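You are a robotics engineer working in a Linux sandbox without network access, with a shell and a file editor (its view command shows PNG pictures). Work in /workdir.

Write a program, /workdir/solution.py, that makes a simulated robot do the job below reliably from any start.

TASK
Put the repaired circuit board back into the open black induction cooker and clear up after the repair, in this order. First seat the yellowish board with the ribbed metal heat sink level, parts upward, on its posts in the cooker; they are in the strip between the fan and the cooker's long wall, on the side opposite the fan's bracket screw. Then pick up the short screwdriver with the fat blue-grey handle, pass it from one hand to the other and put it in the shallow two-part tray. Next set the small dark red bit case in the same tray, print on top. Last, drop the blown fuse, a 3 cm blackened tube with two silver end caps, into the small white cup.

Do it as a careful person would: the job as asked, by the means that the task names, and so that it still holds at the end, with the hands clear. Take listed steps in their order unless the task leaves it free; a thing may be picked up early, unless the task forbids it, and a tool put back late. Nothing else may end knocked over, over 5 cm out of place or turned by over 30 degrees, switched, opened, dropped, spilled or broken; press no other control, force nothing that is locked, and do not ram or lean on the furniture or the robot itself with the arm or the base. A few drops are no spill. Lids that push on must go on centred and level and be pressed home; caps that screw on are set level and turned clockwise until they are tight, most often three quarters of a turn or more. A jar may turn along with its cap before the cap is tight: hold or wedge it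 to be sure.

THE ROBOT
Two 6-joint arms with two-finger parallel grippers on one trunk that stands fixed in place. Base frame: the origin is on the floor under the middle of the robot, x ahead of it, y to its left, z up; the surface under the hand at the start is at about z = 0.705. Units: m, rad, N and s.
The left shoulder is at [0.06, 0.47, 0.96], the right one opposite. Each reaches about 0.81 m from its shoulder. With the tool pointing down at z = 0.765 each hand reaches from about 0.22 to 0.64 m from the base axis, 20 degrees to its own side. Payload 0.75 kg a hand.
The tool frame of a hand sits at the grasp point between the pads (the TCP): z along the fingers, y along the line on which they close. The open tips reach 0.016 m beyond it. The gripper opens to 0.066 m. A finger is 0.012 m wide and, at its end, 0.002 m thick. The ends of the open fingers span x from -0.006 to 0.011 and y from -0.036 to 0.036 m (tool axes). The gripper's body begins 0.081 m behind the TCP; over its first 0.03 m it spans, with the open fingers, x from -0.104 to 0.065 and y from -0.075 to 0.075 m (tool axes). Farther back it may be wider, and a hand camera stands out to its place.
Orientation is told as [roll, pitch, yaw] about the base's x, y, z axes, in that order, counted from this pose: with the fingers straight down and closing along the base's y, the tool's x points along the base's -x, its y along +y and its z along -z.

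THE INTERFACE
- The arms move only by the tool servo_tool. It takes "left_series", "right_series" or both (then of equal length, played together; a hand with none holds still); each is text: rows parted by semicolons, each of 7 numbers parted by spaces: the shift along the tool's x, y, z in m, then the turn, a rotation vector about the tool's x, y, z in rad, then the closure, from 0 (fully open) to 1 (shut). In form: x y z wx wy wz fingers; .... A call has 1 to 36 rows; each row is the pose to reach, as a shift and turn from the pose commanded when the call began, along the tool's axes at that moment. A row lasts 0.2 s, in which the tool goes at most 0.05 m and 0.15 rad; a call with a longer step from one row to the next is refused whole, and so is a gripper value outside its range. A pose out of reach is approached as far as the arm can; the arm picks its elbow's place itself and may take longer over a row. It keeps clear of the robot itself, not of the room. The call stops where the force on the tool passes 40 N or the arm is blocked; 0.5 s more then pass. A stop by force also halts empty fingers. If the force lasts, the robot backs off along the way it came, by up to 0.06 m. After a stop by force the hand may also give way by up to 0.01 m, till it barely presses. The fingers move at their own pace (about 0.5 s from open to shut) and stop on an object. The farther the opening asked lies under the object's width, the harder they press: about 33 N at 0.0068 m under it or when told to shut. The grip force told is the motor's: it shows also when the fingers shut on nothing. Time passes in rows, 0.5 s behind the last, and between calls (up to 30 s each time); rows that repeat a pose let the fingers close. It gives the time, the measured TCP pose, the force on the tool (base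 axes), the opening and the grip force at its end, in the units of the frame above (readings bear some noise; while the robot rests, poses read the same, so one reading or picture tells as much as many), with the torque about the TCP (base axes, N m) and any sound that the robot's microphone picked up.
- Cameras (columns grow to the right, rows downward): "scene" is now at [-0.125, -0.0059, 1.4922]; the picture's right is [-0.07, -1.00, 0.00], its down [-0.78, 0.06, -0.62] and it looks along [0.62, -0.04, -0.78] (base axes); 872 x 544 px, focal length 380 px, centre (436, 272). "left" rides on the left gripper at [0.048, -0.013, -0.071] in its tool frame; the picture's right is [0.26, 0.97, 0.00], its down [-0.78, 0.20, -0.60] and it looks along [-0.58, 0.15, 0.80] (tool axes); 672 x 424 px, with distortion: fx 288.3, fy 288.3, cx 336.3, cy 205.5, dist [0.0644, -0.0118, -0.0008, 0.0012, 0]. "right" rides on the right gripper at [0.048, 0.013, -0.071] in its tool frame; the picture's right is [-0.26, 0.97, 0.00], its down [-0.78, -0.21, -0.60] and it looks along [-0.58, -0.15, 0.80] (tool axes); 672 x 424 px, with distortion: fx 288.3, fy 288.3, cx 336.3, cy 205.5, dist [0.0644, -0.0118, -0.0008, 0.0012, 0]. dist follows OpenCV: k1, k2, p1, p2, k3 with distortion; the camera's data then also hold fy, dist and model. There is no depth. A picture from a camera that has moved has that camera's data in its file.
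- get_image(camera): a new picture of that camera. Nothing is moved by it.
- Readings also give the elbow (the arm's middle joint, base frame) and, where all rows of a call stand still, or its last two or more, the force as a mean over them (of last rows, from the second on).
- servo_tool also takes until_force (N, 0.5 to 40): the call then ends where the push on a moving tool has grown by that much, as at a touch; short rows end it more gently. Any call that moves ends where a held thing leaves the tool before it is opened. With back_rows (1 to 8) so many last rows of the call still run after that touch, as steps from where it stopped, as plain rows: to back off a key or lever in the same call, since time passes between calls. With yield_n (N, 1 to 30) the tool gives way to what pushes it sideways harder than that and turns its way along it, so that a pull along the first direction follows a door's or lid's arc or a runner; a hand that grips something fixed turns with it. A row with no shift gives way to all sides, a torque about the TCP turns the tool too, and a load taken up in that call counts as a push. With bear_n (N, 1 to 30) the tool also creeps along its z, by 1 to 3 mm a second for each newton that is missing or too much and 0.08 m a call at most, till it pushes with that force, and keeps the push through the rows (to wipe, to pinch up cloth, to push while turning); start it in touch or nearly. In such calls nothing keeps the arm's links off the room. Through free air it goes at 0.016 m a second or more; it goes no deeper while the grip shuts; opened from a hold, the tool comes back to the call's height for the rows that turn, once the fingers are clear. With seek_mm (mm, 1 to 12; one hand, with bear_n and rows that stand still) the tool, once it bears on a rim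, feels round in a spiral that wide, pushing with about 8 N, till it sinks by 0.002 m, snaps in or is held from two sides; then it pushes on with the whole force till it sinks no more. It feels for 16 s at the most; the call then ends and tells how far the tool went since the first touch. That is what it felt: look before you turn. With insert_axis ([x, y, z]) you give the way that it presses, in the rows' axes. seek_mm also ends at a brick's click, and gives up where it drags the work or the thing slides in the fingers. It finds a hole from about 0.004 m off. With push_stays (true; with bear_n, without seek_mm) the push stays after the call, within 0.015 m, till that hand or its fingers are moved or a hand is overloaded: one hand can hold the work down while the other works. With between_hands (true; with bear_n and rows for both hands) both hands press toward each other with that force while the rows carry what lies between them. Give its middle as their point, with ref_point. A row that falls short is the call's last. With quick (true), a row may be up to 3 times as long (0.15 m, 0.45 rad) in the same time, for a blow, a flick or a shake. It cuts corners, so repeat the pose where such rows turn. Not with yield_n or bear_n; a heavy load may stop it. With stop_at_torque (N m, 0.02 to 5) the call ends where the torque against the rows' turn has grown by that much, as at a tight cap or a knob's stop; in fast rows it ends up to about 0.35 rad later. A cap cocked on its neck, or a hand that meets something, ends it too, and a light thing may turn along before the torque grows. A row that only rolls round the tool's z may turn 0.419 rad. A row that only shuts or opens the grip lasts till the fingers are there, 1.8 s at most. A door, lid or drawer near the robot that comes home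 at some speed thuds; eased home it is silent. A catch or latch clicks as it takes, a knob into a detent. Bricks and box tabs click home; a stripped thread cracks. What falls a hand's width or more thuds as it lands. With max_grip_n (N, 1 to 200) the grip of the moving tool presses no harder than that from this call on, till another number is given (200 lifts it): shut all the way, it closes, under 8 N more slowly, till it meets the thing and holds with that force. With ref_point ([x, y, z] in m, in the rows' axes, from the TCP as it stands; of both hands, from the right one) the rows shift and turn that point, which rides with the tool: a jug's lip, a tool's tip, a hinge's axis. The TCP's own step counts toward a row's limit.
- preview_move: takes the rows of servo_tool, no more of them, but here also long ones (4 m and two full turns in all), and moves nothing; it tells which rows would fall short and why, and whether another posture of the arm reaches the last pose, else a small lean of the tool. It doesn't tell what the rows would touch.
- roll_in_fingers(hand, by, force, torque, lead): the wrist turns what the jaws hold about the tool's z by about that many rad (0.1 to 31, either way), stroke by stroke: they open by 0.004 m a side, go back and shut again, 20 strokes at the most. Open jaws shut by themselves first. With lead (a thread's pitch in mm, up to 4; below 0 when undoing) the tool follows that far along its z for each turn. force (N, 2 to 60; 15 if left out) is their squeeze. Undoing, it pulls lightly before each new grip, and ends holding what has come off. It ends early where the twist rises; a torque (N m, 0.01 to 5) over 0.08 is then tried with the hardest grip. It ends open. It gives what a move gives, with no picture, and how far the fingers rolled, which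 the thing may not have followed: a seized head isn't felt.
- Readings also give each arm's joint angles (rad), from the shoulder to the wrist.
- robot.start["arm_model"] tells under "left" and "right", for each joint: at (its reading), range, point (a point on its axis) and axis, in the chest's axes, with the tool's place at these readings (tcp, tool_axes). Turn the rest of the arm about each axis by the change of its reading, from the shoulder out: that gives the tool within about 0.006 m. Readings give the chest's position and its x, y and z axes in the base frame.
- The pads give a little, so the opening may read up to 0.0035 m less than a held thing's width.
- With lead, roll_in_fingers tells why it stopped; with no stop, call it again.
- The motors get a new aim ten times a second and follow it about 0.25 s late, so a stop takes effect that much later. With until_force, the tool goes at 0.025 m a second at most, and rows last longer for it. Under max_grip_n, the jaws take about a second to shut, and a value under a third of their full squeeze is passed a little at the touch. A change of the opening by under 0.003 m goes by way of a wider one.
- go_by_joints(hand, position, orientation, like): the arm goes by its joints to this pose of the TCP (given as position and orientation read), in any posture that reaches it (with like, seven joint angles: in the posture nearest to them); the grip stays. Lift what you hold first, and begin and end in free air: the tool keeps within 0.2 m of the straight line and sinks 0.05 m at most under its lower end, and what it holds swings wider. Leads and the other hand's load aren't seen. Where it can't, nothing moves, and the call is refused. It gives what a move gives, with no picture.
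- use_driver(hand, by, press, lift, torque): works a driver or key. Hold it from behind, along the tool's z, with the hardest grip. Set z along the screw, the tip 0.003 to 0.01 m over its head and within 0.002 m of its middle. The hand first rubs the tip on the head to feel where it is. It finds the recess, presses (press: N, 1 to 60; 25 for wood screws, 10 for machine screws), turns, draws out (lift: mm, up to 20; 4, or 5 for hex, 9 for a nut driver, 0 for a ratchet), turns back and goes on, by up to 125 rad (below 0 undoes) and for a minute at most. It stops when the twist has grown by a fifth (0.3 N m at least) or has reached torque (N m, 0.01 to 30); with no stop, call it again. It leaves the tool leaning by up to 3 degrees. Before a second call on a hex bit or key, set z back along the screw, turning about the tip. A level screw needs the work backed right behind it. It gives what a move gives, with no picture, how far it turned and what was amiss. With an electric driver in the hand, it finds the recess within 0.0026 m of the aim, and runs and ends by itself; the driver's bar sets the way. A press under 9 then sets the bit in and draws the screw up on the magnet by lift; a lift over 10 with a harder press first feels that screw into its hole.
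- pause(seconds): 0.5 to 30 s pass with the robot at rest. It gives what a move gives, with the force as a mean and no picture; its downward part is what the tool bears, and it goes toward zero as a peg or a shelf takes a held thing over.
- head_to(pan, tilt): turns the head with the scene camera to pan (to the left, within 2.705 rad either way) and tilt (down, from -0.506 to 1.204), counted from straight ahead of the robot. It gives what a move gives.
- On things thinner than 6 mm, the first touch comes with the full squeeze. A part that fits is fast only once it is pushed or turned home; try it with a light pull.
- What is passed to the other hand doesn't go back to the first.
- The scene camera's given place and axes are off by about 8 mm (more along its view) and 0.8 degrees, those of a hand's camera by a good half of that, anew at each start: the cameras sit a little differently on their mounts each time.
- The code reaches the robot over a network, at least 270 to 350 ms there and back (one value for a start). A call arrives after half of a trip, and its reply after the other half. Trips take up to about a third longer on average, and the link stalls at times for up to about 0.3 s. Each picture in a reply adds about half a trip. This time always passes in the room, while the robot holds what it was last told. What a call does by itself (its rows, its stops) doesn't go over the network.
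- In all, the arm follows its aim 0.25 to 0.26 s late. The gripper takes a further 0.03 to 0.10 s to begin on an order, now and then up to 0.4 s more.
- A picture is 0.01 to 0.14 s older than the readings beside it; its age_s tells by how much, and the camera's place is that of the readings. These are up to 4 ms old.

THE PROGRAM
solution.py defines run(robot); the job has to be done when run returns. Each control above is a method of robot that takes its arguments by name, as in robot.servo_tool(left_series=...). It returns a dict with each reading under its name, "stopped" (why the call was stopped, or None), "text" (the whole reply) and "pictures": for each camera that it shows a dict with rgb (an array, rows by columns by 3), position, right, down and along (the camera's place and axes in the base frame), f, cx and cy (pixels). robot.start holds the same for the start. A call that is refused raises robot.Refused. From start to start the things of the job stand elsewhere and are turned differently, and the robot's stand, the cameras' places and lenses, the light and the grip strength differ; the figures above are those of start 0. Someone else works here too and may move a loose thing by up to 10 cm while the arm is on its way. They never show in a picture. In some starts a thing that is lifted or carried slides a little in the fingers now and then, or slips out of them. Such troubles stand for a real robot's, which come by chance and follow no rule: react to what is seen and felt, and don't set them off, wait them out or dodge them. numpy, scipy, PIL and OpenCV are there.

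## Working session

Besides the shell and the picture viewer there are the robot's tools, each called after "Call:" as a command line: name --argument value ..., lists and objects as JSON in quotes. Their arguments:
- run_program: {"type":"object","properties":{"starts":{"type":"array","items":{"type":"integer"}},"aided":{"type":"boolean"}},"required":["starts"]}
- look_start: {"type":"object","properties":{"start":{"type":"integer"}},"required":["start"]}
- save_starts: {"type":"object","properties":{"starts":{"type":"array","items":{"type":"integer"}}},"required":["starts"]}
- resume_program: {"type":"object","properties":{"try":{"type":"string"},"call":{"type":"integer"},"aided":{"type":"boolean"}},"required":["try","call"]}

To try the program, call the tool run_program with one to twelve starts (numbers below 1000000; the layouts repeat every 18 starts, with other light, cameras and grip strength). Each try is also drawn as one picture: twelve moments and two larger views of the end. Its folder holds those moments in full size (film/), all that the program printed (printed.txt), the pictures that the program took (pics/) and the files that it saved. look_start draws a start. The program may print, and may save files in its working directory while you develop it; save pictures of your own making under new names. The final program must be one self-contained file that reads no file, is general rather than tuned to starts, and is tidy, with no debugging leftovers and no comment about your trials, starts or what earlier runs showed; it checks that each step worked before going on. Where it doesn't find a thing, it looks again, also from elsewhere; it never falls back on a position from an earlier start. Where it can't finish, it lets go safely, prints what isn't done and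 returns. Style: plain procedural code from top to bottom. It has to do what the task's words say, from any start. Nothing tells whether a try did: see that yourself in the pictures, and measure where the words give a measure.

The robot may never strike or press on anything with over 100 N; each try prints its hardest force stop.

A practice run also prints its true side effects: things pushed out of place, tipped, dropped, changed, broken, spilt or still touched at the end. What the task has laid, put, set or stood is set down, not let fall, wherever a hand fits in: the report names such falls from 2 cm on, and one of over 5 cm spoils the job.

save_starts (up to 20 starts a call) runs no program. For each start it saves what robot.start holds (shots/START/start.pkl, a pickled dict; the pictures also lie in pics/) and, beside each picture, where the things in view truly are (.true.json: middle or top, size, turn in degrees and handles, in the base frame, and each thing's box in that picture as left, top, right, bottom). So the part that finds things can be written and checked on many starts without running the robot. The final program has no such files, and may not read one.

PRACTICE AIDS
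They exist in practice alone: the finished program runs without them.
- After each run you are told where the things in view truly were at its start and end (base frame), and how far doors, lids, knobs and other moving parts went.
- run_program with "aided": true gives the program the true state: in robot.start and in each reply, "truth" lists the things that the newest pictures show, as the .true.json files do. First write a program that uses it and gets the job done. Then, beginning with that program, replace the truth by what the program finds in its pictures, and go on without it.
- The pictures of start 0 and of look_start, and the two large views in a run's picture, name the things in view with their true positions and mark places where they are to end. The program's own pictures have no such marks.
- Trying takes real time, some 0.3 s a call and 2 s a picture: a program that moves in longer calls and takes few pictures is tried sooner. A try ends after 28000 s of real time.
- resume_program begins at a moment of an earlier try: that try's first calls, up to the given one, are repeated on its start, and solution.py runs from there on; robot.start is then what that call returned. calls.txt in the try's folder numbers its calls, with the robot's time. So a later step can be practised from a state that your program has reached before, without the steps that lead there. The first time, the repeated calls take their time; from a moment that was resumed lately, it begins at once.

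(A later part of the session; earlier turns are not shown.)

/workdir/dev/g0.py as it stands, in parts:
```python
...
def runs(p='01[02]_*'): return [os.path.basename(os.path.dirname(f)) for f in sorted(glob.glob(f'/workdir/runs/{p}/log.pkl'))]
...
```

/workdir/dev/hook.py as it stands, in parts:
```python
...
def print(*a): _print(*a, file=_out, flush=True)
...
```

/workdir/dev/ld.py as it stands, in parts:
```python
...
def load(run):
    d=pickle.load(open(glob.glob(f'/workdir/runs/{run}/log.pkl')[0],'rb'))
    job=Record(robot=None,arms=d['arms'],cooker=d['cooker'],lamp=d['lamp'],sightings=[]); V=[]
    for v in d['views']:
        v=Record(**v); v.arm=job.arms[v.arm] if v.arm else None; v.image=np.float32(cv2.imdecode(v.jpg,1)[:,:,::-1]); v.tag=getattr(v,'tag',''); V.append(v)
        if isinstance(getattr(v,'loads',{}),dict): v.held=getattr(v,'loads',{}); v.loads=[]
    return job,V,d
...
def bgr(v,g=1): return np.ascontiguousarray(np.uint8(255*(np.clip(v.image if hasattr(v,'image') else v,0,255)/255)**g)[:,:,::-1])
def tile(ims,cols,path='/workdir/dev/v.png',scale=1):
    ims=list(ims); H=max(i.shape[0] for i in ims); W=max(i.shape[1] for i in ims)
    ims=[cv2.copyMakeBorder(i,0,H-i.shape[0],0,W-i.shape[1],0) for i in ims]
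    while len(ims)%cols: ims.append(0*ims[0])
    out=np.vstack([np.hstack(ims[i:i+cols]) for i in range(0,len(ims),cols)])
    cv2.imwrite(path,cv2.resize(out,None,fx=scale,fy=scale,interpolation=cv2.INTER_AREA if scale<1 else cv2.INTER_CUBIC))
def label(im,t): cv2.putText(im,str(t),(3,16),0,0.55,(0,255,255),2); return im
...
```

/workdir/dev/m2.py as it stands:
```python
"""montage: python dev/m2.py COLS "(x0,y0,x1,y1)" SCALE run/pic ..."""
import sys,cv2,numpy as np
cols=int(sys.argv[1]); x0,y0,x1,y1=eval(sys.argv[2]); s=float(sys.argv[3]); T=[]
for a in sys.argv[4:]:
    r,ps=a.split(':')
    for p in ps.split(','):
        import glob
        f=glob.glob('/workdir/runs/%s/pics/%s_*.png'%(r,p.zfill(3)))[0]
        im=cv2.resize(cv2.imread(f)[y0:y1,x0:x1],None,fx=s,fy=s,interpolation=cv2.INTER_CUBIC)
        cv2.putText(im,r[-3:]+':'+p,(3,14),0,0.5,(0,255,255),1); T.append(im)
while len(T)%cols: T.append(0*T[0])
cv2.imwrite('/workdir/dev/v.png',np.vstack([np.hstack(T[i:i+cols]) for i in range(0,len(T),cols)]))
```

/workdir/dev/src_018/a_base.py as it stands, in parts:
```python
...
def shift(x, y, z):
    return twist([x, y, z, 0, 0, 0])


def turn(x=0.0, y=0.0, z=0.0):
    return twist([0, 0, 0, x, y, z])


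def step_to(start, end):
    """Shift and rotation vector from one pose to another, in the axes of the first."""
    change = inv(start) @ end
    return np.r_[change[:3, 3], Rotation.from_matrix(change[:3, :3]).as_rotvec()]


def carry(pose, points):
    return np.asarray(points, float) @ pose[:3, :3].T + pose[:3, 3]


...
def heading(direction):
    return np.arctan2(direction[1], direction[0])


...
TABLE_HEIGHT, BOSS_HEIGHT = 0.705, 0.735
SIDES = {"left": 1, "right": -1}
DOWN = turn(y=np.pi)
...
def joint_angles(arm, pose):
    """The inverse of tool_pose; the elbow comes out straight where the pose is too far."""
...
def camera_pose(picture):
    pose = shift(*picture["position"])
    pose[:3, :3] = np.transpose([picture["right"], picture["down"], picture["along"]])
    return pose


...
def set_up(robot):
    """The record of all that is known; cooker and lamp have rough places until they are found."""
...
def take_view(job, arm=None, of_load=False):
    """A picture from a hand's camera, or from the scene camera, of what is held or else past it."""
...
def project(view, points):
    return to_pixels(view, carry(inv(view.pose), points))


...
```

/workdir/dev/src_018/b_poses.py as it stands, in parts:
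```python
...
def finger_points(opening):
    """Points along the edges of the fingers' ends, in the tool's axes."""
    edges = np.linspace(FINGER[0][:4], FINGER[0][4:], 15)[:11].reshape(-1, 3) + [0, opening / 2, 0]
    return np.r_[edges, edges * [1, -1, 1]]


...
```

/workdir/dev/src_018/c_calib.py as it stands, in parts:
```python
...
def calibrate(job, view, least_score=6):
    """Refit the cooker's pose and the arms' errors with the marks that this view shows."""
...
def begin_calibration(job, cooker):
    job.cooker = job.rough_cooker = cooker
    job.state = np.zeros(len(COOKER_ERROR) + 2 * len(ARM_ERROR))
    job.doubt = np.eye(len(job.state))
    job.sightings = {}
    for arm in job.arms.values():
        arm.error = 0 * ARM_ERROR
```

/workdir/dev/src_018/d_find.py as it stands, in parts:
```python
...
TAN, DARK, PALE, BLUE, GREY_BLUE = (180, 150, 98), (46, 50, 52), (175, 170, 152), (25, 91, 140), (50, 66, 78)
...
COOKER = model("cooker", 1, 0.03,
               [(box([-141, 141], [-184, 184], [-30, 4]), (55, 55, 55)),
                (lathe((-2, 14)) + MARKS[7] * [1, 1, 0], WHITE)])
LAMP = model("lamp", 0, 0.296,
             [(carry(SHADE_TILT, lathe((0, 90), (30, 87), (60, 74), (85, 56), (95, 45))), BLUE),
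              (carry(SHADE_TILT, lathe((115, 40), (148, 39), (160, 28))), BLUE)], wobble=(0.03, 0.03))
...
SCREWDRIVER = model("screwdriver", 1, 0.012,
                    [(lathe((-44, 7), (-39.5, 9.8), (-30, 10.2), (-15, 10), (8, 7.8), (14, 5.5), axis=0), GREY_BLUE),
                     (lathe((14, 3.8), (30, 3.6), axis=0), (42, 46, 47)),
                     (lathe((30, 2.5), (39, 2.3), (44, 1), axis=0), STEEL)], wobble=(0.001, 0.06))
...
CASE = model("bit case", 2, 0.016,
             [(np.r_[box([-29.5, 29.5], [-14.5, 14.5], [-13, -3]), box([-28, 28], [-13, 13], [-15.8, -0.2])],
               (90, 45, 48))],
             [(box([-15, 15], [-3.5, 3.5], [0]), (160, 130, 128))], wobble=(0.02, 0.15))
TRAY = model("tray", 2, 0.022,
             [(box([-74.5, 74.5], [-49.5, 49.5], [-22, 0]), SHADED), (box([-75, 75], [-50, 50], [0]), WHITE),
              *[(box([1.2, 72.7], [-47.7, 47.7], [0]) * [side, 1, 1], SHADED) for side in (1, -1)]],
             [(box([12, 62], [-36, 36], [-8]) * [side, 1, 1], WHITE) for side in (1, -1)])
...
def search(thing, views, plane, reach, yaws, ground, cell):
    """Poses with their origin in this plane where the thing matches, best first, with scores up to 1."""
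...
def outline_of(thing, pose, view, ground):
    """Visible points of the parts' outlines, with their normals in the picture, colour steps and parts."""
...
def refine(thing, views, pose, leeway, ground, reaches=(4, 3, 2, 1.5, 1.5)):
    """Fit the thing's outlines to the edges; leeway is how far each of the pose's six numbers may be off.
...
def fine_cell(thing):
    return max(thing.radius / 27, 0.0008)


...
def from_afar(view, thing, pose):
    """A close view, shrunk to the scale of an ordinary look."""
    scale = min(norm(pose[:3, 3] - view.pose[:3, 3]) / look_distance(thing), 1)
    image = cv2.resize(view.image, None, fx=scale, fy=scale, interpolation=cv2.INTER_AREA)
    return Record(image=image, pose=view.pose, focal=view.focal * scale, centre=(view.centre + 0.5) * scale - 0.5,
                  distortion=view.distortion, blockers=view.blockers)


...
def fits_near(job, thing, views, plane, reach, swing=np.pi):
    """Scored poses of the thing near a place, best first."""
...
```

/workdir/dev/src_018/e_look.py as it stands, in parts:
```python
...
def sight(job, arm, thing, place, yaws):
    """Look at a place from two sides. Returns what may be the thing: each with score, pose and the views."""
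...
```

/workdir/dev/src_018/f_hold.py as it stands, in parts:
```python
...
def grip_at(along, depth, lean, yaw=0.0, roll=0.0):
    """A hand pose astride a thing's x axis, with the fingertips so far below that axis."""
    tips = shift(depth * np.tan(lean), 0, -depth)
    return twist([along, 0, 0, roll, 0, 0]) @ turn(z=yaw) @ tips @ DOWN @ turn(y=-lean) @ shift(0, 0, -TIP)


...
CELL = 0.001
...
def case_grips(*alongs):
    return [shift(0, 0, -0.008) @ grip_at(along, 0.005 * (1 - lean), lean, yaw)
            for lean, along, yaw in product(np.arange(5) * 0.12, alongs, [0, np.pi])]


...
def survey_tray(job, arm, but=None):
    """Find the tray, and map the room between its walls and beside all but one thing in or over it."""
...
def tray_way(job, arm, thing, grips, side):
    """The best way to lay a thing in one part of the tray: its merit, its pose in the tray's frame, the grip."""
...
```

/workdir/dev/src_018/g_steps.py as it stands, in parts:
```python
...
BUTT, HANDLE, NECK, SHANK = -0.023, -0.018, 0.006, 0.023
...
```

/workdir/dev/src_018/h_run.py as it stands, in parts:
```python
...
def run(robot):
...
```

View /workdir/dev/v1.png

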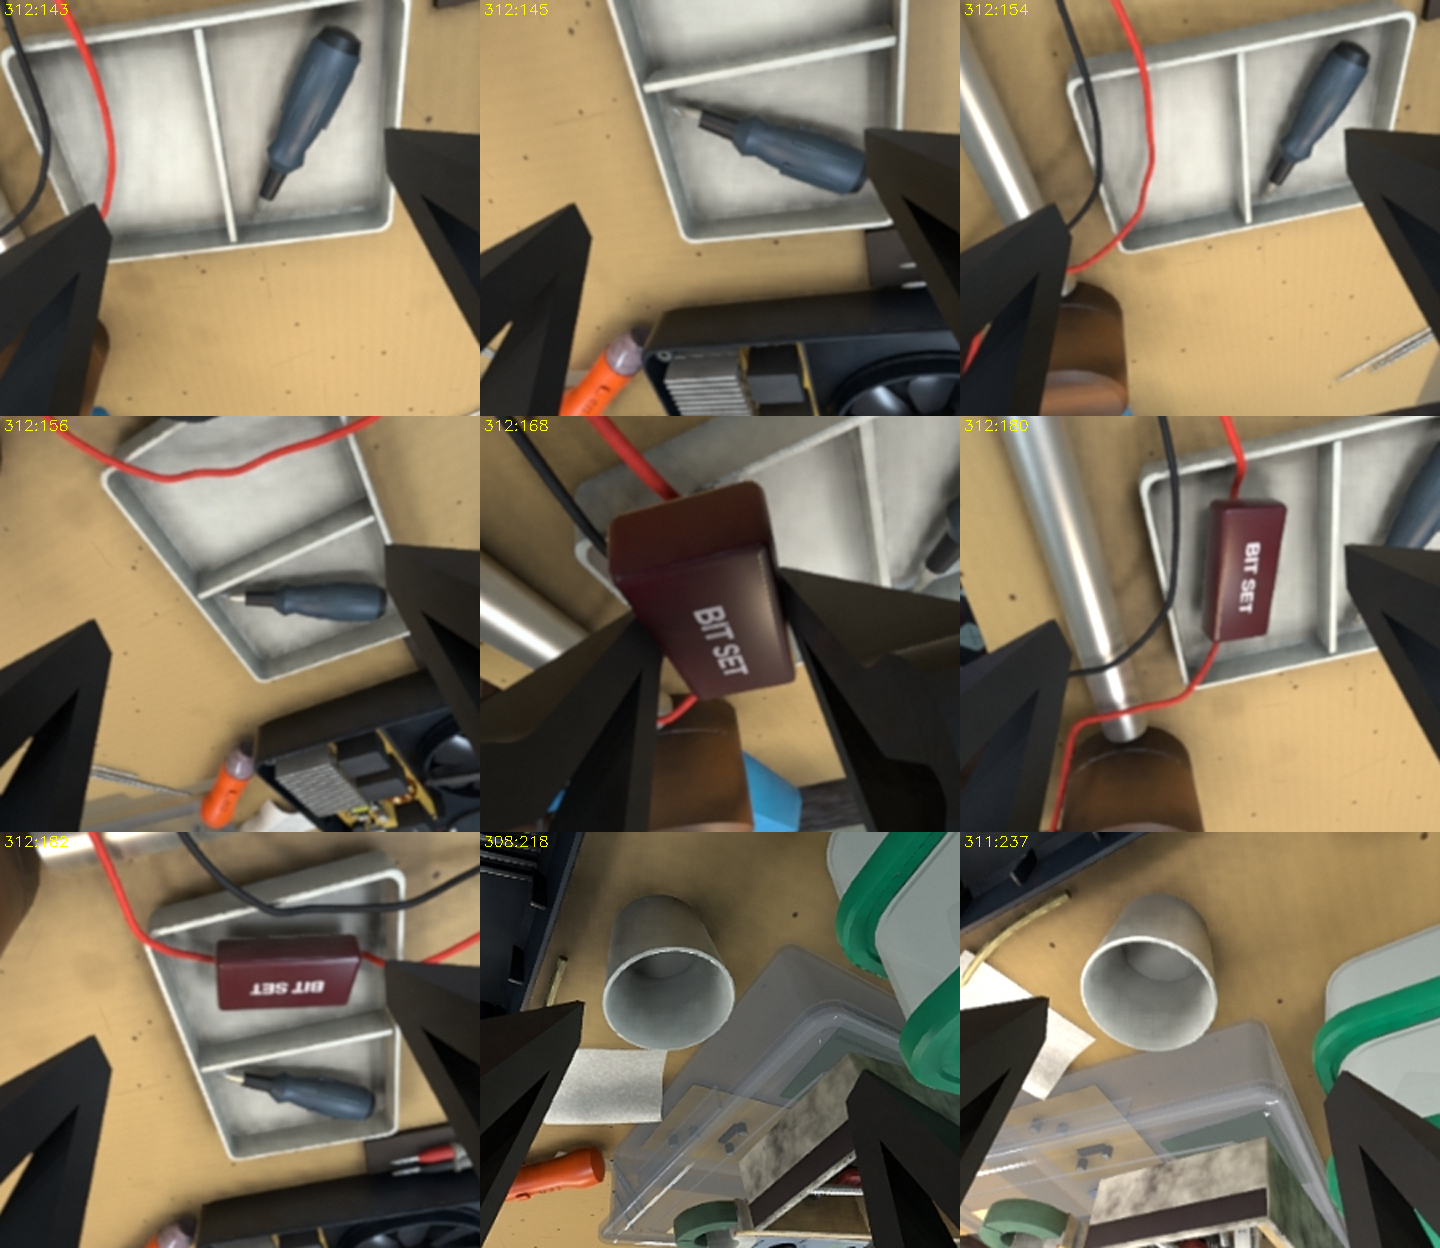

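View /workdir/dev/v.png

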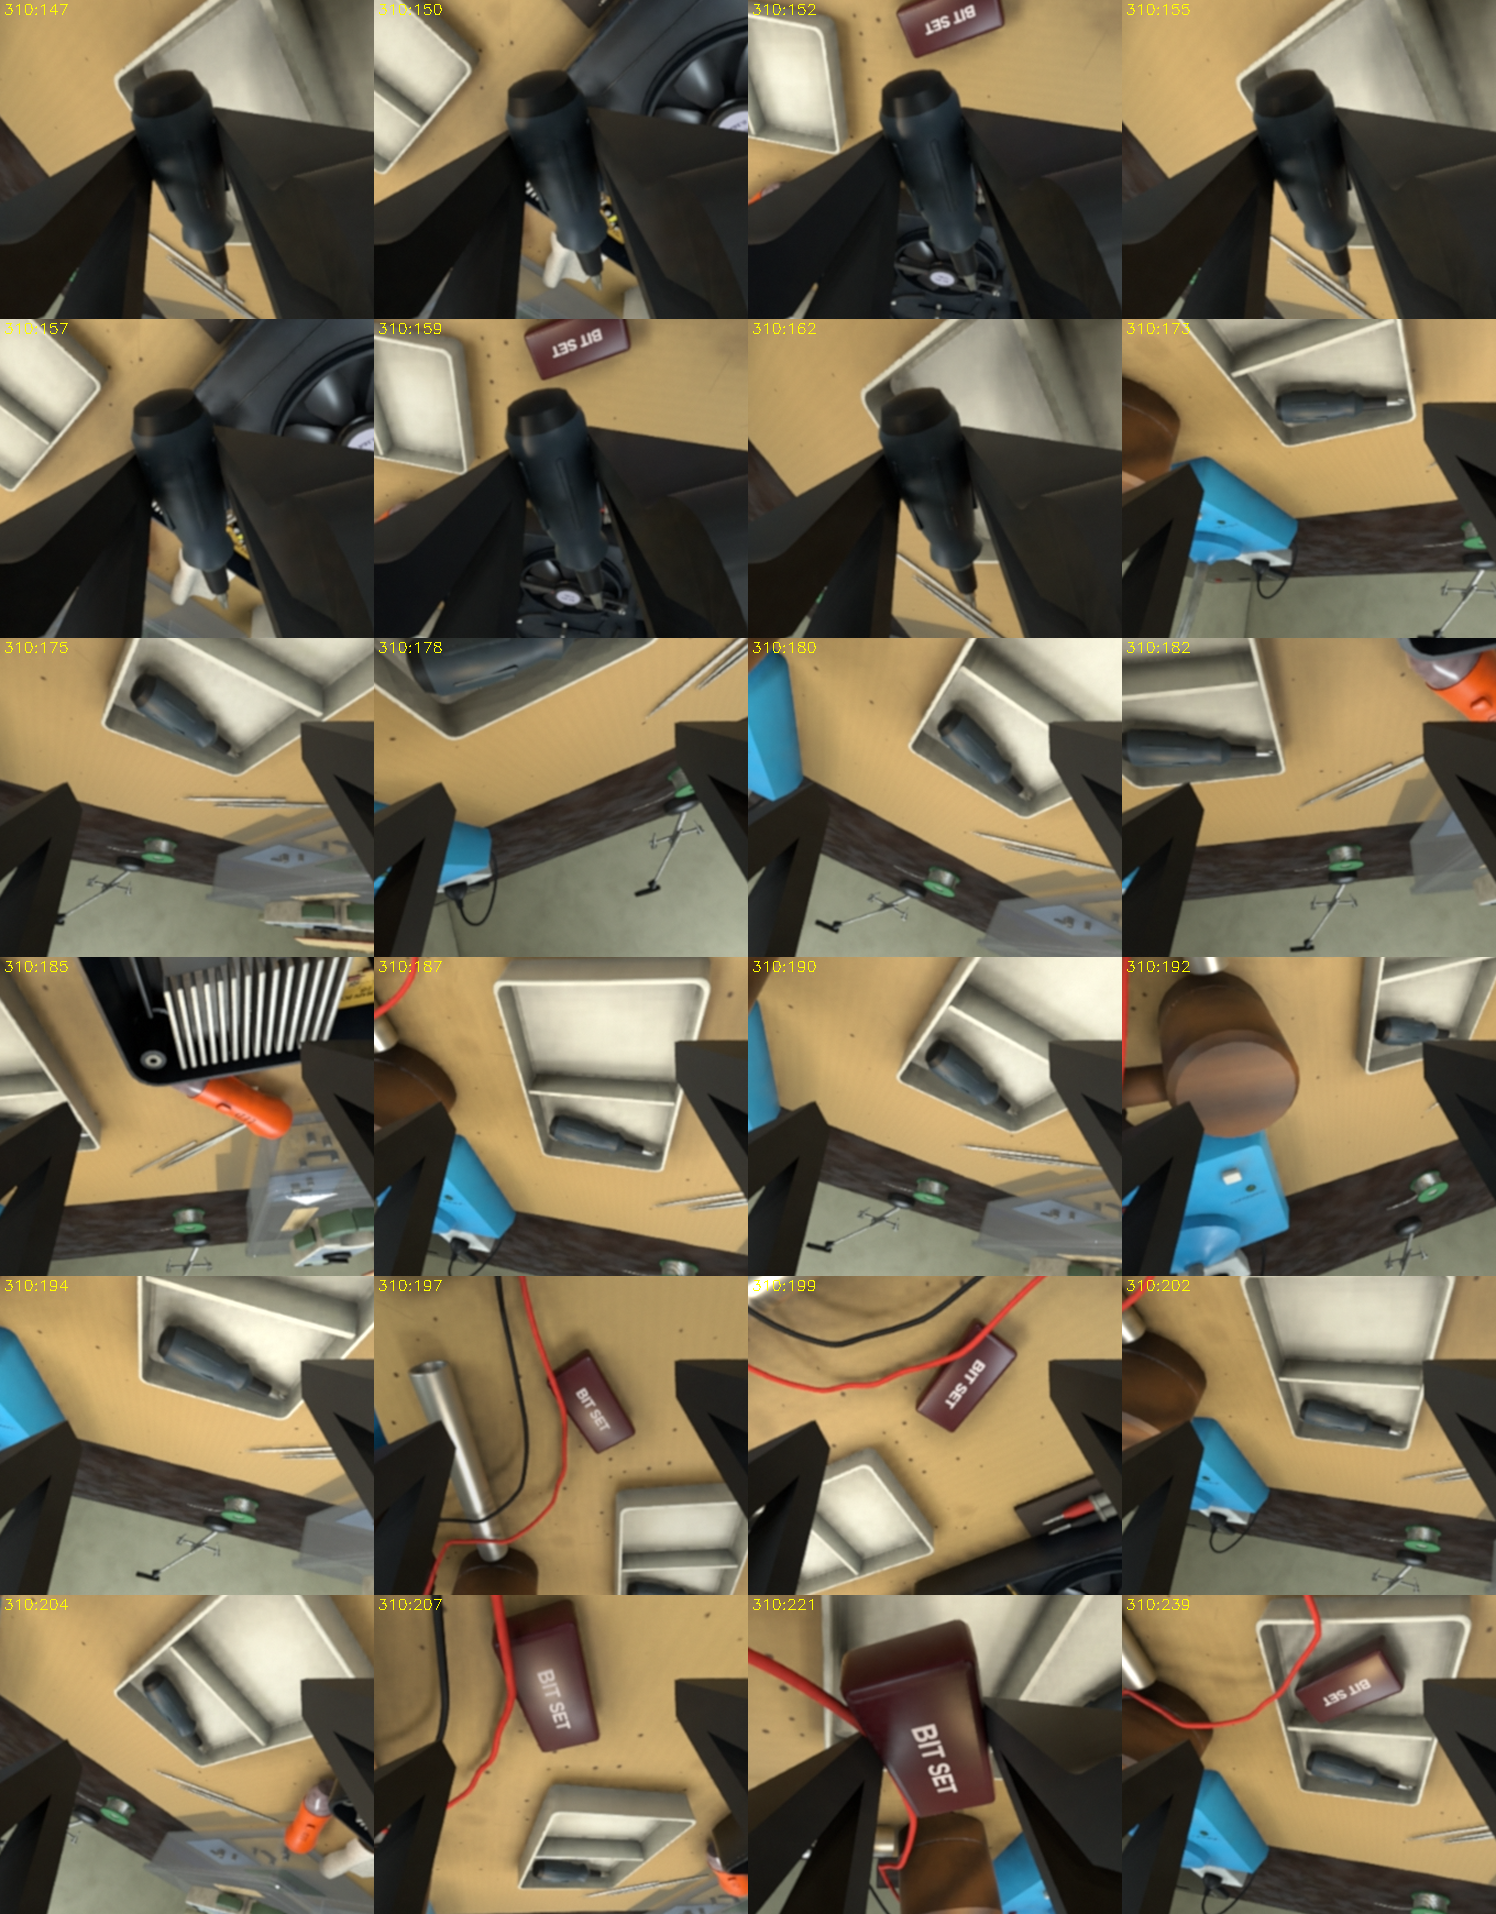

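```bash
cd /workdir; python dev/m2.py 3 "(190,40,490,300)" 1.6 020_start308:207,216,218 020_start311:225,234,237; tail -22 runs/020_start308/calls.txt | cut -c1-160
```

```text
164 500.7 s servo_tool
165 501.0 s get_image
166 503.9 s servo_tool
167 505.2 s servo_tool
168 506.6 s servo_tool
169 508.5 s servo_tool
170 510.7 s servo_tool
171 512.5 s servo_tool
172 517.2 s servo_tool
173 517.5 s get_image
174 520.4 s servo_tool
175 521.8 s servo_tool
176 524.3 s servo_tool
177 525.9 s servo_tool
178 527.1 s servo_tool
179 528.3 s servo_tool
180 530.6 s servo_tool
181 532.2 s servo_tool
182 532.6 s get_image
183 538.1 s servo_tool
184 538.5 s get_image
185 544.4 s servo_tool
```

View /workdir/dev/v.png

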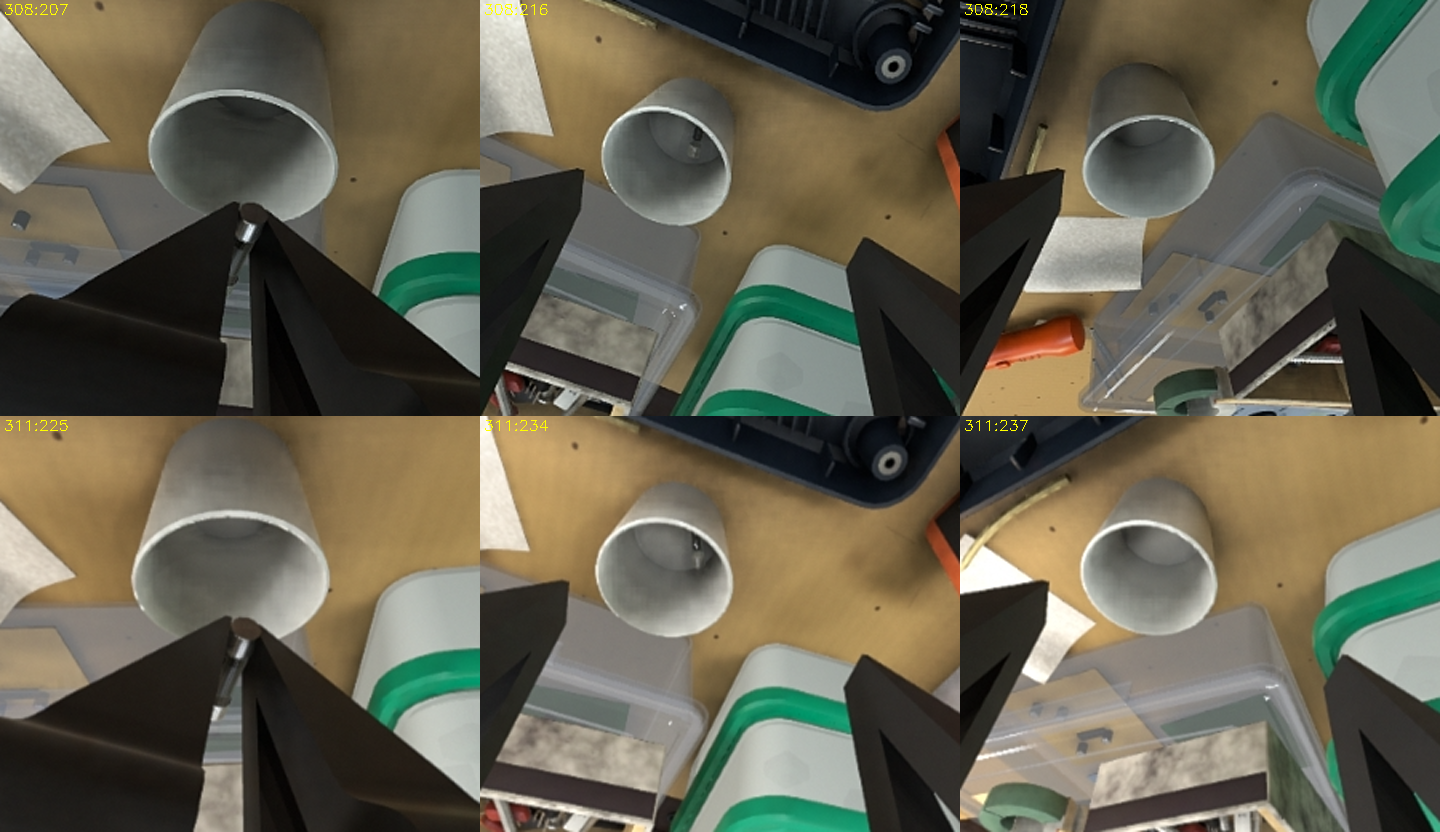

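Call:
save_starts --starts '[310,312]'

```text
shots/310: start.pkl, pics/000_scene.true.json, pics/000_right.true.json, pics/000_left.true.json
shots/312: start.pkl, pics/000_scene.true.json, pics/000_right.true.json, pics/000_left.true.json
```

```bash
cd /workdir; cat dev/ld.py dev/g0.py dev/dry.py dev/ed.py; ls runs | tr '\n' ' '
```

```text
import glob,pickle,sys,os,time
exec(''.join(open(f).read() for f in sorted(glob.glob('/workdir/src/[a-y]_*.py'))))
np.set_printoptions(precision=2,suppress=True,linewidth=200)
def load(run):
    d=pickle.load(open(glob.glob(f'/workdir/runs/{run}/log.pkl')[0],'rb'))
    job=Record(robot=None,arms=d['arms'],cooker=d['cooker'],lamp=d['lamp'],sightings=[]); V=[]
    for v in d['views']:
        v=Record(**v); v.arm=job.arms[v.arm] if v.arm else None; v.image=np.float32(cv2.imdecode(v.jpg,1)[:,:,::-1]); v.tag=getattr(v,'tag',''); V.append(v)
        if isinstance(getattr(v,'loads',{}),dict): v.held=getattr(v,'loads',{}); v.loads=[]
    return job,V,d
def reaim(job,v):
    v.hands=[(job.arms[h],q,o) for h,(q,o) in v.state.items()]
    aim_view(v)
def bgr(v,g=1): return np.ascontiguousarray(np.uint8(255*(np.clip(v.image if hasattr(v,'image') else v,0,255)/255)**g)[:,:,::-1])
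def tile(ims,cols,path='/workdir/dev/v.png',scale=1):
    ims=list(ims); H=max(i.shape[0] for i in ims); W=max(i.shape[1] for i in ims)
    ims=[cv2.copyMakeBorder(i,0,H-i.shape[0],0,W-i.shape[1],0) for i in ims]
    while len(ims)%cols: ims.append(0*ims[0])
    out=np.vstack([np.hstack(ims[i:i+cols]) for i in range(0,len(ims),cols)])
    cv2.imwrite(path,cv2.resize(out,None,fx=scale,fy=scale,interpolation=cv2.INTER_AREA if scale<1 else cv2.INTER_CUBIC))
def label(im,t): cv2.putText(im,str(t),(3,16),0,0.55,(0,255,255),2); return im
def loadcal(name):
    d=pickle.load(open(f'/workdir/dev/cal_{name}.pkl','rb'))
    job=Record(robot=None,arms=d['arms'],cooker=d['cooker'],lamp=d['lamp'],sightings=[]); V=[]
    for v in d['views']:
        v=Record(**v); v.arm=job.arms[v.arm] if v.arm else None; v.image=np.float32(cv2.imdecode(v.jpg,1)[:,:,::-1]); v.tag=getattr(v,'tag',''); v.loads=[]; reaim(job,v); V.append(v)
    return job,V,d
def rect(v,pose,hx,hy,cell,g=0.7,grid=0.01):
    xs=np.arange(-hx,hx,cell); ys=np.arange(hy,-hy,-cell); x,y=np.meshgrid(xs,ys)
    im=bgr(cv2.remap(v.image,np.float32(project(v,carry(pose,np.dstack([x,y,0*x])))),None,cv2.INTER_CUBIC),g)
    if grid:
        for a in np.arange(-20,21)*grid:
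            if abs(a)<hx: cv2.putText(im,'%d'%round(a*1e3),(int((a+hx)/cell)-8,im.shape[0]-3),0,0.35,(0,255,255))
            for b in np.arange(-20,21)*grid:
                if abs(a)<hx and abs(b)<hy: cv2.drawMarker(im,(int(round((a+hx)/cell)),int(round((hy-b)/cell))),(0,255,0),cv2.MARKER_CROSS,3)
    return im
def tpose(job,d,n,dz=0):
    t=d['truth'][n]; return job.cooker@inv(d['true'])@shift(*t['centre'])@turn(z=np.radians(t['yaw']))@shift(0,0,dz)
exec(open('/workdir/dev/f1.py').read())
NAMES = {'board': ('cooker circuit board', -0.0117), 'screwdriver': ('stubby screwdriver', 0), 'fuse': ('blackened fuse', 0), 'bit case': ('dark red bit case', 0.008), 'tray': ('sorting tray', 0.011), 'cup': ('parts washing cup', 0.025)}
TH={t.name:t for t in (BOARD,SCREWDRIVER,FUSE,CASE,TRAY,CUP)}
def tv(d,v,name):
    n,dz=NAMES[name]; t=v.truth.get(n)
    if not t or v.cooker is None: return None
    return v.cooker@inv(d['true'])@shift(*t['centre'])@turn(z=np.radians(t['yaw']))@shift(0,0,dz)
def runs(p='01[02]_*'): return [os.path.basename(os.path.dirname(f)) for f in sorted(glob.glob(f'/workdir/runs/{p}/log.pkl'))]
def e4(th,P,Q):
    s=360/th.symmetry if th.symmetry else 1e-9
    return np.r_[(Q-P)[:3,3]*1e3,(np.degrees(heading(Q[:3,0])-heading(P[:3,0]))+s/2)%s-s/2]
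def hand_at(job,v,h): return true_pose(job.arms[h],v.state[h][0],v.errors[h])
def masked(job,v):
    w=Record(**vars(v)); w.blockers=list(v.blockers)+[solid(carry(hand_at(job,v,h)@p,TH[n].points),0.003) for h,(n,p) in v.held.items()]; return w
def halved(view):
    return Record(**{**vars(view), "image": cv2.resize(view.image, None, fx=0.5, fy=0.5, interpolation=cv2.INTER_AREA), "focal": view.focal / 2, "centre": (view.centre - 0.5) / 2})
"""kinematic dry run on the true places of all layouts"""
exec(open('/workdir/dev/ld.py').read())
import json
class Refused(Exception): pass
class Bot:
    Refused=Refused
def dry(s,lamp_dx=0):
    global job,T,send,take_view,sight,confirm,calibrate,feel_board,find_cooker,clutter,shows_print,fuse_in_cup,fits_near,log
    bot=Bot(); bot.start=pickle.load(open(f'/workdir/shots/{s}/start.pkl','rb')); T={}
    for f in glob.glob(f'/workdir/shots/{s}/pics/*.true.json'):
        for t in json.load(open(f))['things']: T[t['name']]=t
    c=np.array(T['cooker circuit board']['centre'])-[0.048,-0.113,0]; ck=shift(c[0]+.0046,c[1],.735)@turn(z=.035)
    P=lambda n,dz: shift(*T[n]['centre'])@shift(0,0,dz)@turn(z=np.radians(T[n]['yaw']))
    W={'tray':P('sorting tray',0.011),'cup':P('parts washing cup',0.025),'board':P('cooker circuit board',-.0117),'bit case':P('dark red bit case',0.008),
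       'screwdriver':shift(c[0]-0.026,c[1]+0.134,0.717)@turn(z=np.radians(-88)),'fuse':shift(c[0]-0.02,c[1]+0.055,0.716)@turn(z=-1.5)@turn(y=-0.3)}
    log=Record(rows=0,worst={},tag='',out='%2d'%s,views=0); held={}
    def note(k,v):
        if v<log.worst.get(k,(9,''))[0]: log.worst[k]=(v,log.tag)
    def send(job,arm,poses,**o):
        trav=any(f.name=='travel' for f in __import__('traceback').extract_stack()[-3:])
        for i,p in enumerate(poses):
            if not o: arm.q=joint_angles(arm,p); arm.q=arm.q+arm.sag*0
            h=where(arm); log.rows+=1
            if trav and 0<i<len(poses)-1: note('tip',tip_gap(job,arm,h))
            note('hand',hand_gap(job,h)); note('lamp',lamp_gap(job,h)); note('elbow',arm.q[2]/10); note('apart',hands_apart(h,where(other(job,arm))))
            if arm.load and arm.load.thing is not SCREWDRIVER: note('-'+arm.load.thing.name[:4],0.705-carry(h@arm.load.pose,arm.load.thing.points)[:,2].min())
        log.rows+=4; arm.command=poses[-1]; arm.opening=(1-arm.closure)*0.066
        if arm.load: W[arm.load.thing.name]=where(arm)@arm.load.pose; arm.opening=arm.load.least_opening+0.005
    def take_view(job,arm=None,of_load=False):
        log.views+=1; return Record(pose=where(arm)@arm.mount) if arm else None
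    def sight(job,arm,thing,place,yaws):
        log.tag='look '+thing.name; p=W[thing.name]; a=look_at(job,arm,p[:3,3],look_distance(thing),yaws[0]); b=look_at(job,arm,p[:3,3],look_distance(thing),yaws[1],earlier=a); 
        note('par',angle_between(a.pose[:3,3]-p[:3,3],b.pose[:3,3]-p[:3,3])/10); log.tag=thing.name
        return [(1,p if thing in(BOARD,FUSE) else shift(*p[:3,3])@turn(z=heading(p[:3,0])),[a,b])]
    def confirm(*a): log.views+=1; return True
    def calibrate(*a): return 3
    def feel_board(*a): log.views+=1
    def fits_near(job,thing,*a): return [(1,W[thing.name])]
    def find_cooker(job):
        for a in job.arms.values(): park(job,a)
        job.lamp=np.r_[c[:2]+[0.207+lamp_dx,-0.305],1.001]; job.scene=None; log.tag='survey'; return ck
    def clutter(views,plane,half,bg):
        g=plane_grid(plane,half,CELL); l=carry(inv(W['screwdriver']),g); return (abs(l[...,0])<0.044)&(norm(l[...,1:],axis=2)<0.012)
    def shows_print(job): return True
    def fuse_in_cup(job,arm):
        cup=W['cup'][:3,3]; v=look_at(job,arm,cup,0.17,-2.6*arm.side,steep=True); log.out+=' steep %.2f'%angle_between(v.pose[:3,3]-cup,np.array([0,0,1.])); return True
    job=set_up(bot); job.board_arm=job.arms['right']
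    for a in job.arms.values(): a.sag*=0
    for step,name in [(get_bearings,'b')]+STEPS: see_through(job,step,name)
    print(log.out,'| %.0fs %dv'%(log.rows*0.2,log.views),' '.join('%s %.0f(%s)'%(k,v*1e3,t[:9]) for k,(v,t) in log.worst.items()),flush=True)
JOINT_PLAY*=0; JOINT_SAG*=0
_th,_sd=take_hold,set_down
def take_hold(job,arm,thing,grip,resting):
    global set_fingers
    sf=set_fingers; set_fingers=lambda job,arm,*a,**k:(setattr(arm,'opening',grip_width(thing,grip)),setattr(arm,'closure',1))
    _th(job,arm,thing,grip,resting); set_fingers=sf; log.out+=' %s:%s%.2f(%.0f %.0f)'%(thing.name[:2],arm.name[0],tilt_of(where(arm)@DOWN),grip[0,3]*1e3,finger_room(job,thing,grip)[1]*1e3)
def set_down(job,arm,goal):
    p=inv(job.last_seen['tray'])@goal@arm.load.pose; log.out+='[%.0f %.0f y%.0f t%.2f]'%(*p[:2,3]*1e3,np.degrees(heading(p[:3,0])),tilt_of(goal@DOWN)); _sd(job,arm,goal)
for s in eval(sys.argv[1]): dry(s,float(sys.argv[2]))
def sub(f,a,b,n=1):
    f='/workdir/'+f; s=open(f).read(); assert s.count(a)>=1,(f,a); open(f,'w').write(s.replace(a,b) if n==0 else s.replace(a,b,n))
def cut(f,a,b,new):
    f='/workdir/'+f; s=open(f).read(); i=s.index(a); j=s.index(b,i+1) if b else len(s); open(f,'w').write(s[:i]+new+s[j:])
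002_start0 003_start2 004_start2 005_start1 005_start13 005_start14 006_start0 007_start0 007_start8 008_start29 008_start35 008_start4 008_start49 008_start6 008_start8 009_start0 009_start8 010_start0 010_start8 011_start108 011_start112 011_start114 011_start116 011_start119 011_start125 012_start108 012_start112 012_start114 012_start116 012_start119 012_start125 013_start130 013_start134 013_start144 013_start150 014_start119 014_start145 014_start146 014_start147 014_start149 014_start151 014_start154 014_start161 015_start162 015_start163 015_start164 015_start166 015_start168 015_start170 015_start171 015_start175 016_start180 016_start183 016_start185 016_start187 016_start190 016_start191 016_start195 016_start197 017_start181 017_start182 017_start184 017_start186 017_start188 017_start189 017_start192 017_start194 018_start200 018_start202 018_start204 018_start206 018_start208 018_start210 018_start212 018_start216 019_start301 019_start302 019_start303 019_start304 019_start305 019_start306 019_start307 019_start309 020_start308 020_start310 020_start311 020_start312 020_start313 020_start314 020_start315 020_start316 020_start317 020_start318 
```

```bash
cd /workdir; cat > dev/rp.py <<'E'
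"""replay of an unaided run's pictures"""
exec(open('/workdir/dev/ld.py').read())
import json
def replay(run, ncal=20):
    s=int(run.split('start')[1]); bot=Record(start=pickle.load(open(f'/workdir/shots/{s}/start.pkl','rb')))
    job=set_up(bot); P={}
    for f in sorted(glob.glob(f'/workdir/runs/{run}/pics/*.png')):
        n,c=os.path.basename(f)[:-4].split('_'); n=int(n)
        if n: P[n]=(c,{**json.load(open(f[:-3]+'json')),'rgb':cv2.imread(f)[:,:,::-1]})
    def view(n,opening=0.066,load=None):
        c,p=P[n]; p={k:(np.array(v) if isinstance(v,list) else v) for k,v in p.items()}
        for a in job.arms.values(): a.q=joint_angles(a,shift(0.25,0.34*a.side,0.96)@DOWN); a.opening=0.066; a.load=None
        arm=job.arms.get(c)
        if arm: arm.q=joint_angles(arm,camera_pose(p)@inv(arm.mount)); arm.opening=opening; arm.load=load
        bot.get_image=lambda camera:{'pictures':{c:p}}
        return take_view(job,arm)
    ns=sorted(P); job.scene=view(ns[0])
    _,ck=fits_near(job, COOKER, [job.scene], shift(0.45, 0.05, BOSS_HEIGHT), 0.2, swing=0.7)[0]
    job.lamp = fits_near(job, LAMP, [job.scene], shift(0.7, -0.1, LAMP.level), 0.25)[0][1][:3, 3]
    begin_calibration(job,shift(*ck[:2, 3], BOSS_HEIGHT) @ turn(z=heading(ck[:3, 0])))
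    V=[view(n) for n in ns[1:17]]
    for h in SIDES:
        for ls in (14,6): m=[calibrate(job,v,ls) for v in V if v.arm.name==h]
    job.lamp = job.lamp + (job.cooker - job.rough_cooker)[:3, 3]; job.seated=True
    return job,view
def resight(job,thing,views,place):
    it=iter(views); global look_at
    la=look_at; look_at=lambda *a,**k: next(it)
    try: return sight(job,views[0].arm,thing,np.array(place),[0,0])
    finally: look_at=la
def resurvey(job,views,place,but=None):
    global find
    sc,tray,_=max(resight(job,TRAY,views,place),key=lambda f:f[0]); job.last_seen['tray']=tray; job.views=views; job.scores['tray']=sc
    fd=find; find=lambda *a: tray
    survey_tray(job,views[0].arm,but); find=fd; return sc,tray
def room_image(room,marks=()):
    w,o=room; im=np.zeros((*w.shape,3),np.uint8); im[w>0]=200; im[o<0]=(0,0,255); im=cv2.resize(im,None,fx=3,fy=3,interpolation=0)
    for pts,c in marks:
        cv2.polylines(im,[cv2.convexHull(np.int32((pts[:,:2]/CELL+len(w)//2+.5)*3))],True,c,1)
    return im[150:-150,90:-90]
def way_marks(thing,place,grip):
    f=carry(place@grip,finger_points(np.ptp(thing.points[:,1])+0.004)); f=f[f[:,2]<0.004]; y=carry(inv(place),f)[:,1]
    return [(carry(place,thing.points),(255,0,0)),(f[y>0],(0,130,0)),(f[y<0],(0,130,0))]
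E
cat > dev/r1.py <<'E'
exec(open('/workdir/dev/rp.py').read())
job,view=replay('020_start312'); R=job.arms['right']; ims=[]
print(resurvey(job,[view(96),view(98)],[0.555,-0.28,0.727])[1][:3,3])
G=[grip_at(BUTT, 0.009, 0.15 * k) for k in range(4)]
for side in (1,-1):
    m,p,g=tray_way(job,R,SCREWDRIVER,G,side); m2,p2,g2=tray_way(job,R,CASE,case_grips(0)[:6],-side); print(side,m*1e3,m2*1e3)
    ims.append(room_image(job.tray_room,way_marks(SCREWDRIVER,p,g)+way_marks(CASE,p2,g2)))
print(resurvey(job,[view(154),view(156)],[0.555,-0.28,0.727])[1][:3,3])
for side in (1,-1):
    m2,p2,g2=tray_way(job,R,CASE,case_grips(0)[:6],side); print(side,m2*1e3)
    ims.append(room_image(job.tray_room,way_marks(CASE,p2,g2)))
f=resight(job,CASE,[view(180),view(182)],[0.55,-0.326,0.721])
for s,p,_ in f: print(s,p[:3,3]*1e3,p[2,:2])
for n in (96,98): ims.append(bgr(view(n))[20:380,120:600])
tile(ims,2)
E
timeout 550 python dev/r1.py
```

```text
[ 0.55 -0.28  0.73]
1 4.939692587472144 20.461006032170694
-1 20.430000156462196 11.52720042747706
[ 0.55 -0.27  0.73]
1 6.102800147148968
-1 -0.3849997557222825
0.6164095888970511 [ 546.91 -323.41  724.6 ] [-0.03 -0.01]
```

View /workdir/dev/v.png

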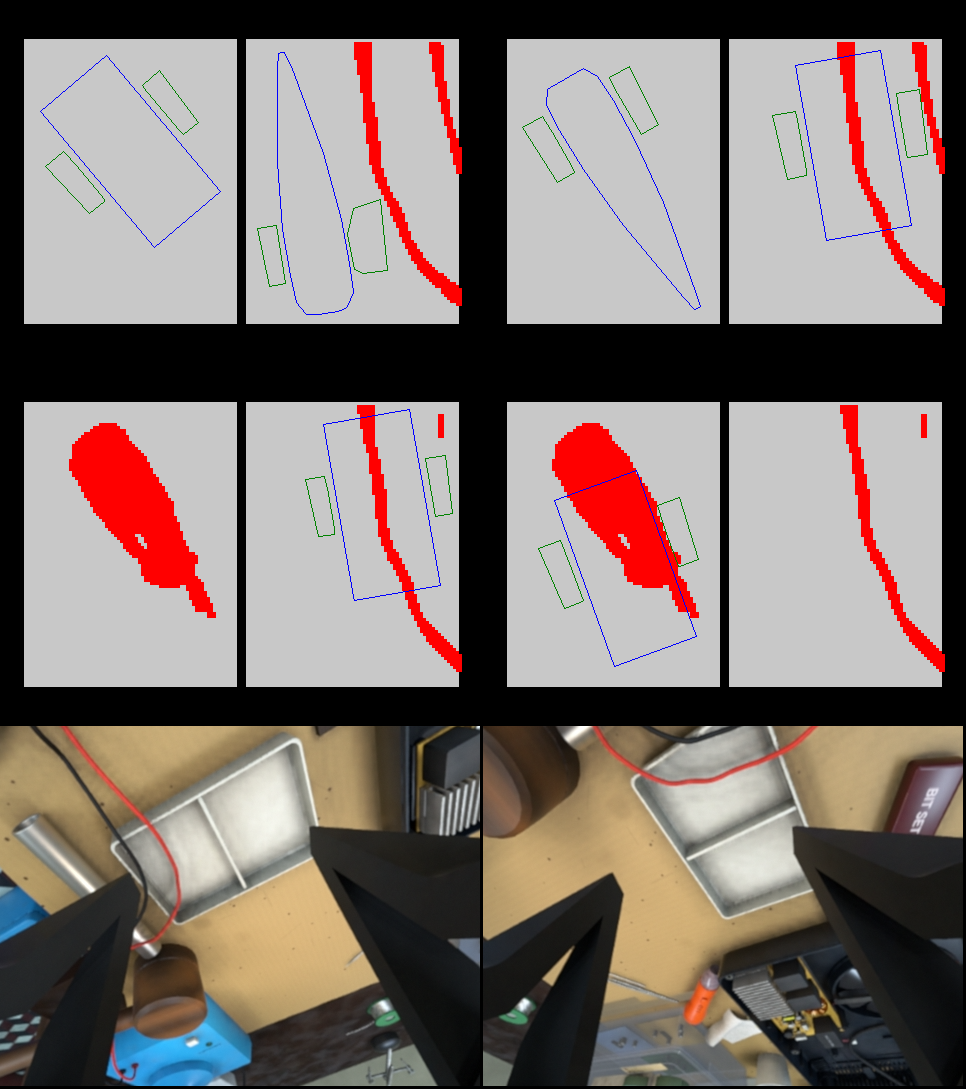

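```bash
cd /workdir; cat > dev/r2.py <<'E'
exec(open('/workdir/dev/g0.py').read())
ims=[]
for r in runs('01[3-8]_*'):
    job,V,d=load(r); s=int(r.split('start')[1])
    if s%18 not in (4,7,11,16): continue
    held=[v for v in V if any(n=='bit case' for n,_ in v.held.values())]
    if not held: continue
    k=held[0].n
    for v in (V[k-1],V[k],V[k+1]): ims.append(label(bgr(v)[0:300,170:500].copy(),'%d L%d v%d'%(s,s%18,v.n)))
tile(ims[:30],6,scale=0.75)
E
timeout 550 python dev/r2.py; cp dev/v.png dev/v1.png
cat > dev/r3.py <<'E'
exec(open('/workdir/dev/rp.py').read())
job,view=replay('020_start310'); R=job.arms['right']; ims=[]
sc,tray=resurvey(job,[view(108),view(110)],[0.61,-0.195,0.727]); print(sc,tray[:3,3]*1e3)
load=Record(thing=SCREWDRIVER,pose=inv(grip_at(BUTT,0.009,0.45)))
for n in (147,155,162):
    v=view(n,0.019,load); pose=tray
    _, nearby = search(TRAY, [v], pose, 0.005, [0], TAN, fine_cell(TRAY))[0]
    for st in (pose,nearby):
        w=[from_afar(v,TRAY,st)]; e,p=refine(TRAY,w,st,np.array([0.003, 0.003, 0.0001, 0.001, 0.001, 0.02]),TAN); c=search(TRAY,w,p,0,[0],TAN,fine_cell(TRAY))[0][0]
        print(n,'edges %.2f col %.2f'%(e,c),step_to(tray,p)[:3]*1e3)
    im=bgr(v)
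    for q in project(v,outline_of(TRAY,p,v,TAN).points): cv2.circle(im,np.int32(q),1,(0,255,0),-1)
    ims.append(im)
for a,b in ((173,175),(187,190)):
    for s,p,vs in resight(job,SCREWDRIVER,[view(a),view(b)],[0.66,-0.194,0.717]): print(a,'%.2f'%s,p[:3,3]*1e3,np.degrees(heading(p[:3,0])))
    for n in (a,b): print(n,[('%.2f'%s,p[:3,3]*1e3) for s,p in fits_near(job,SCREWDRIVER,[view(n)],shift(0.66,-0.194,0.717),0.12)[:2]])
ims.append(bgr(view(173)))
tile(ims,2)
E
timeout 550 python dev/r3.py
```

```text
0.8098248039886544 [ 605.81 -203.96  726.54]
147 edges 0.38 col 0.28 [-1.65  0.01 -0.  ]
147 edges 0.36 col 0.28 [-1.66 -0.03 -0.  ]
155 edges 0.33 col 0.27 [-1.48 -0.07 -0.  ]
155 edges 0.33 col 0.27 [-1.55 -0.12 -0.  ]
162 edges 0.42 col 0.28 [-1.58 -0.13 -0.  ]
162 edges 0.42 col 0.28 [-1.58 -0.13 -0.  ]
173 0.37 [ 659.17 -203.85  716.68] 68.39163572300654
173 0.33 [ 645.85 -227.36  718.2 ] -121.41700147557043
173 [('0.36', array([ 656.96, -203.04,  717.99])), ('0.31', array([ 651.98, -230.21,  717.19]))]
175 [('0.39', array([ 658.8 , -204.03,  716.7 ])), ('0.36', array([ 646.33, -226.96,  717.63]))]
187 0.31 [ 654.28 -201.94  716.69] 77.41551383400964
187 0.36 [ 641.89 -228.23  721.54] -122.19197700098357
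187 [('0.36', array([ 645.81, -230.57,  716.96])), ('0.34', array([ 657.07, -203.42,  716.13]))]
190 [('0.42', array([ 659.24, -203.74,  716.37])), ('0.38', array([ 647.1 , -226.44,  717.27]))]
```

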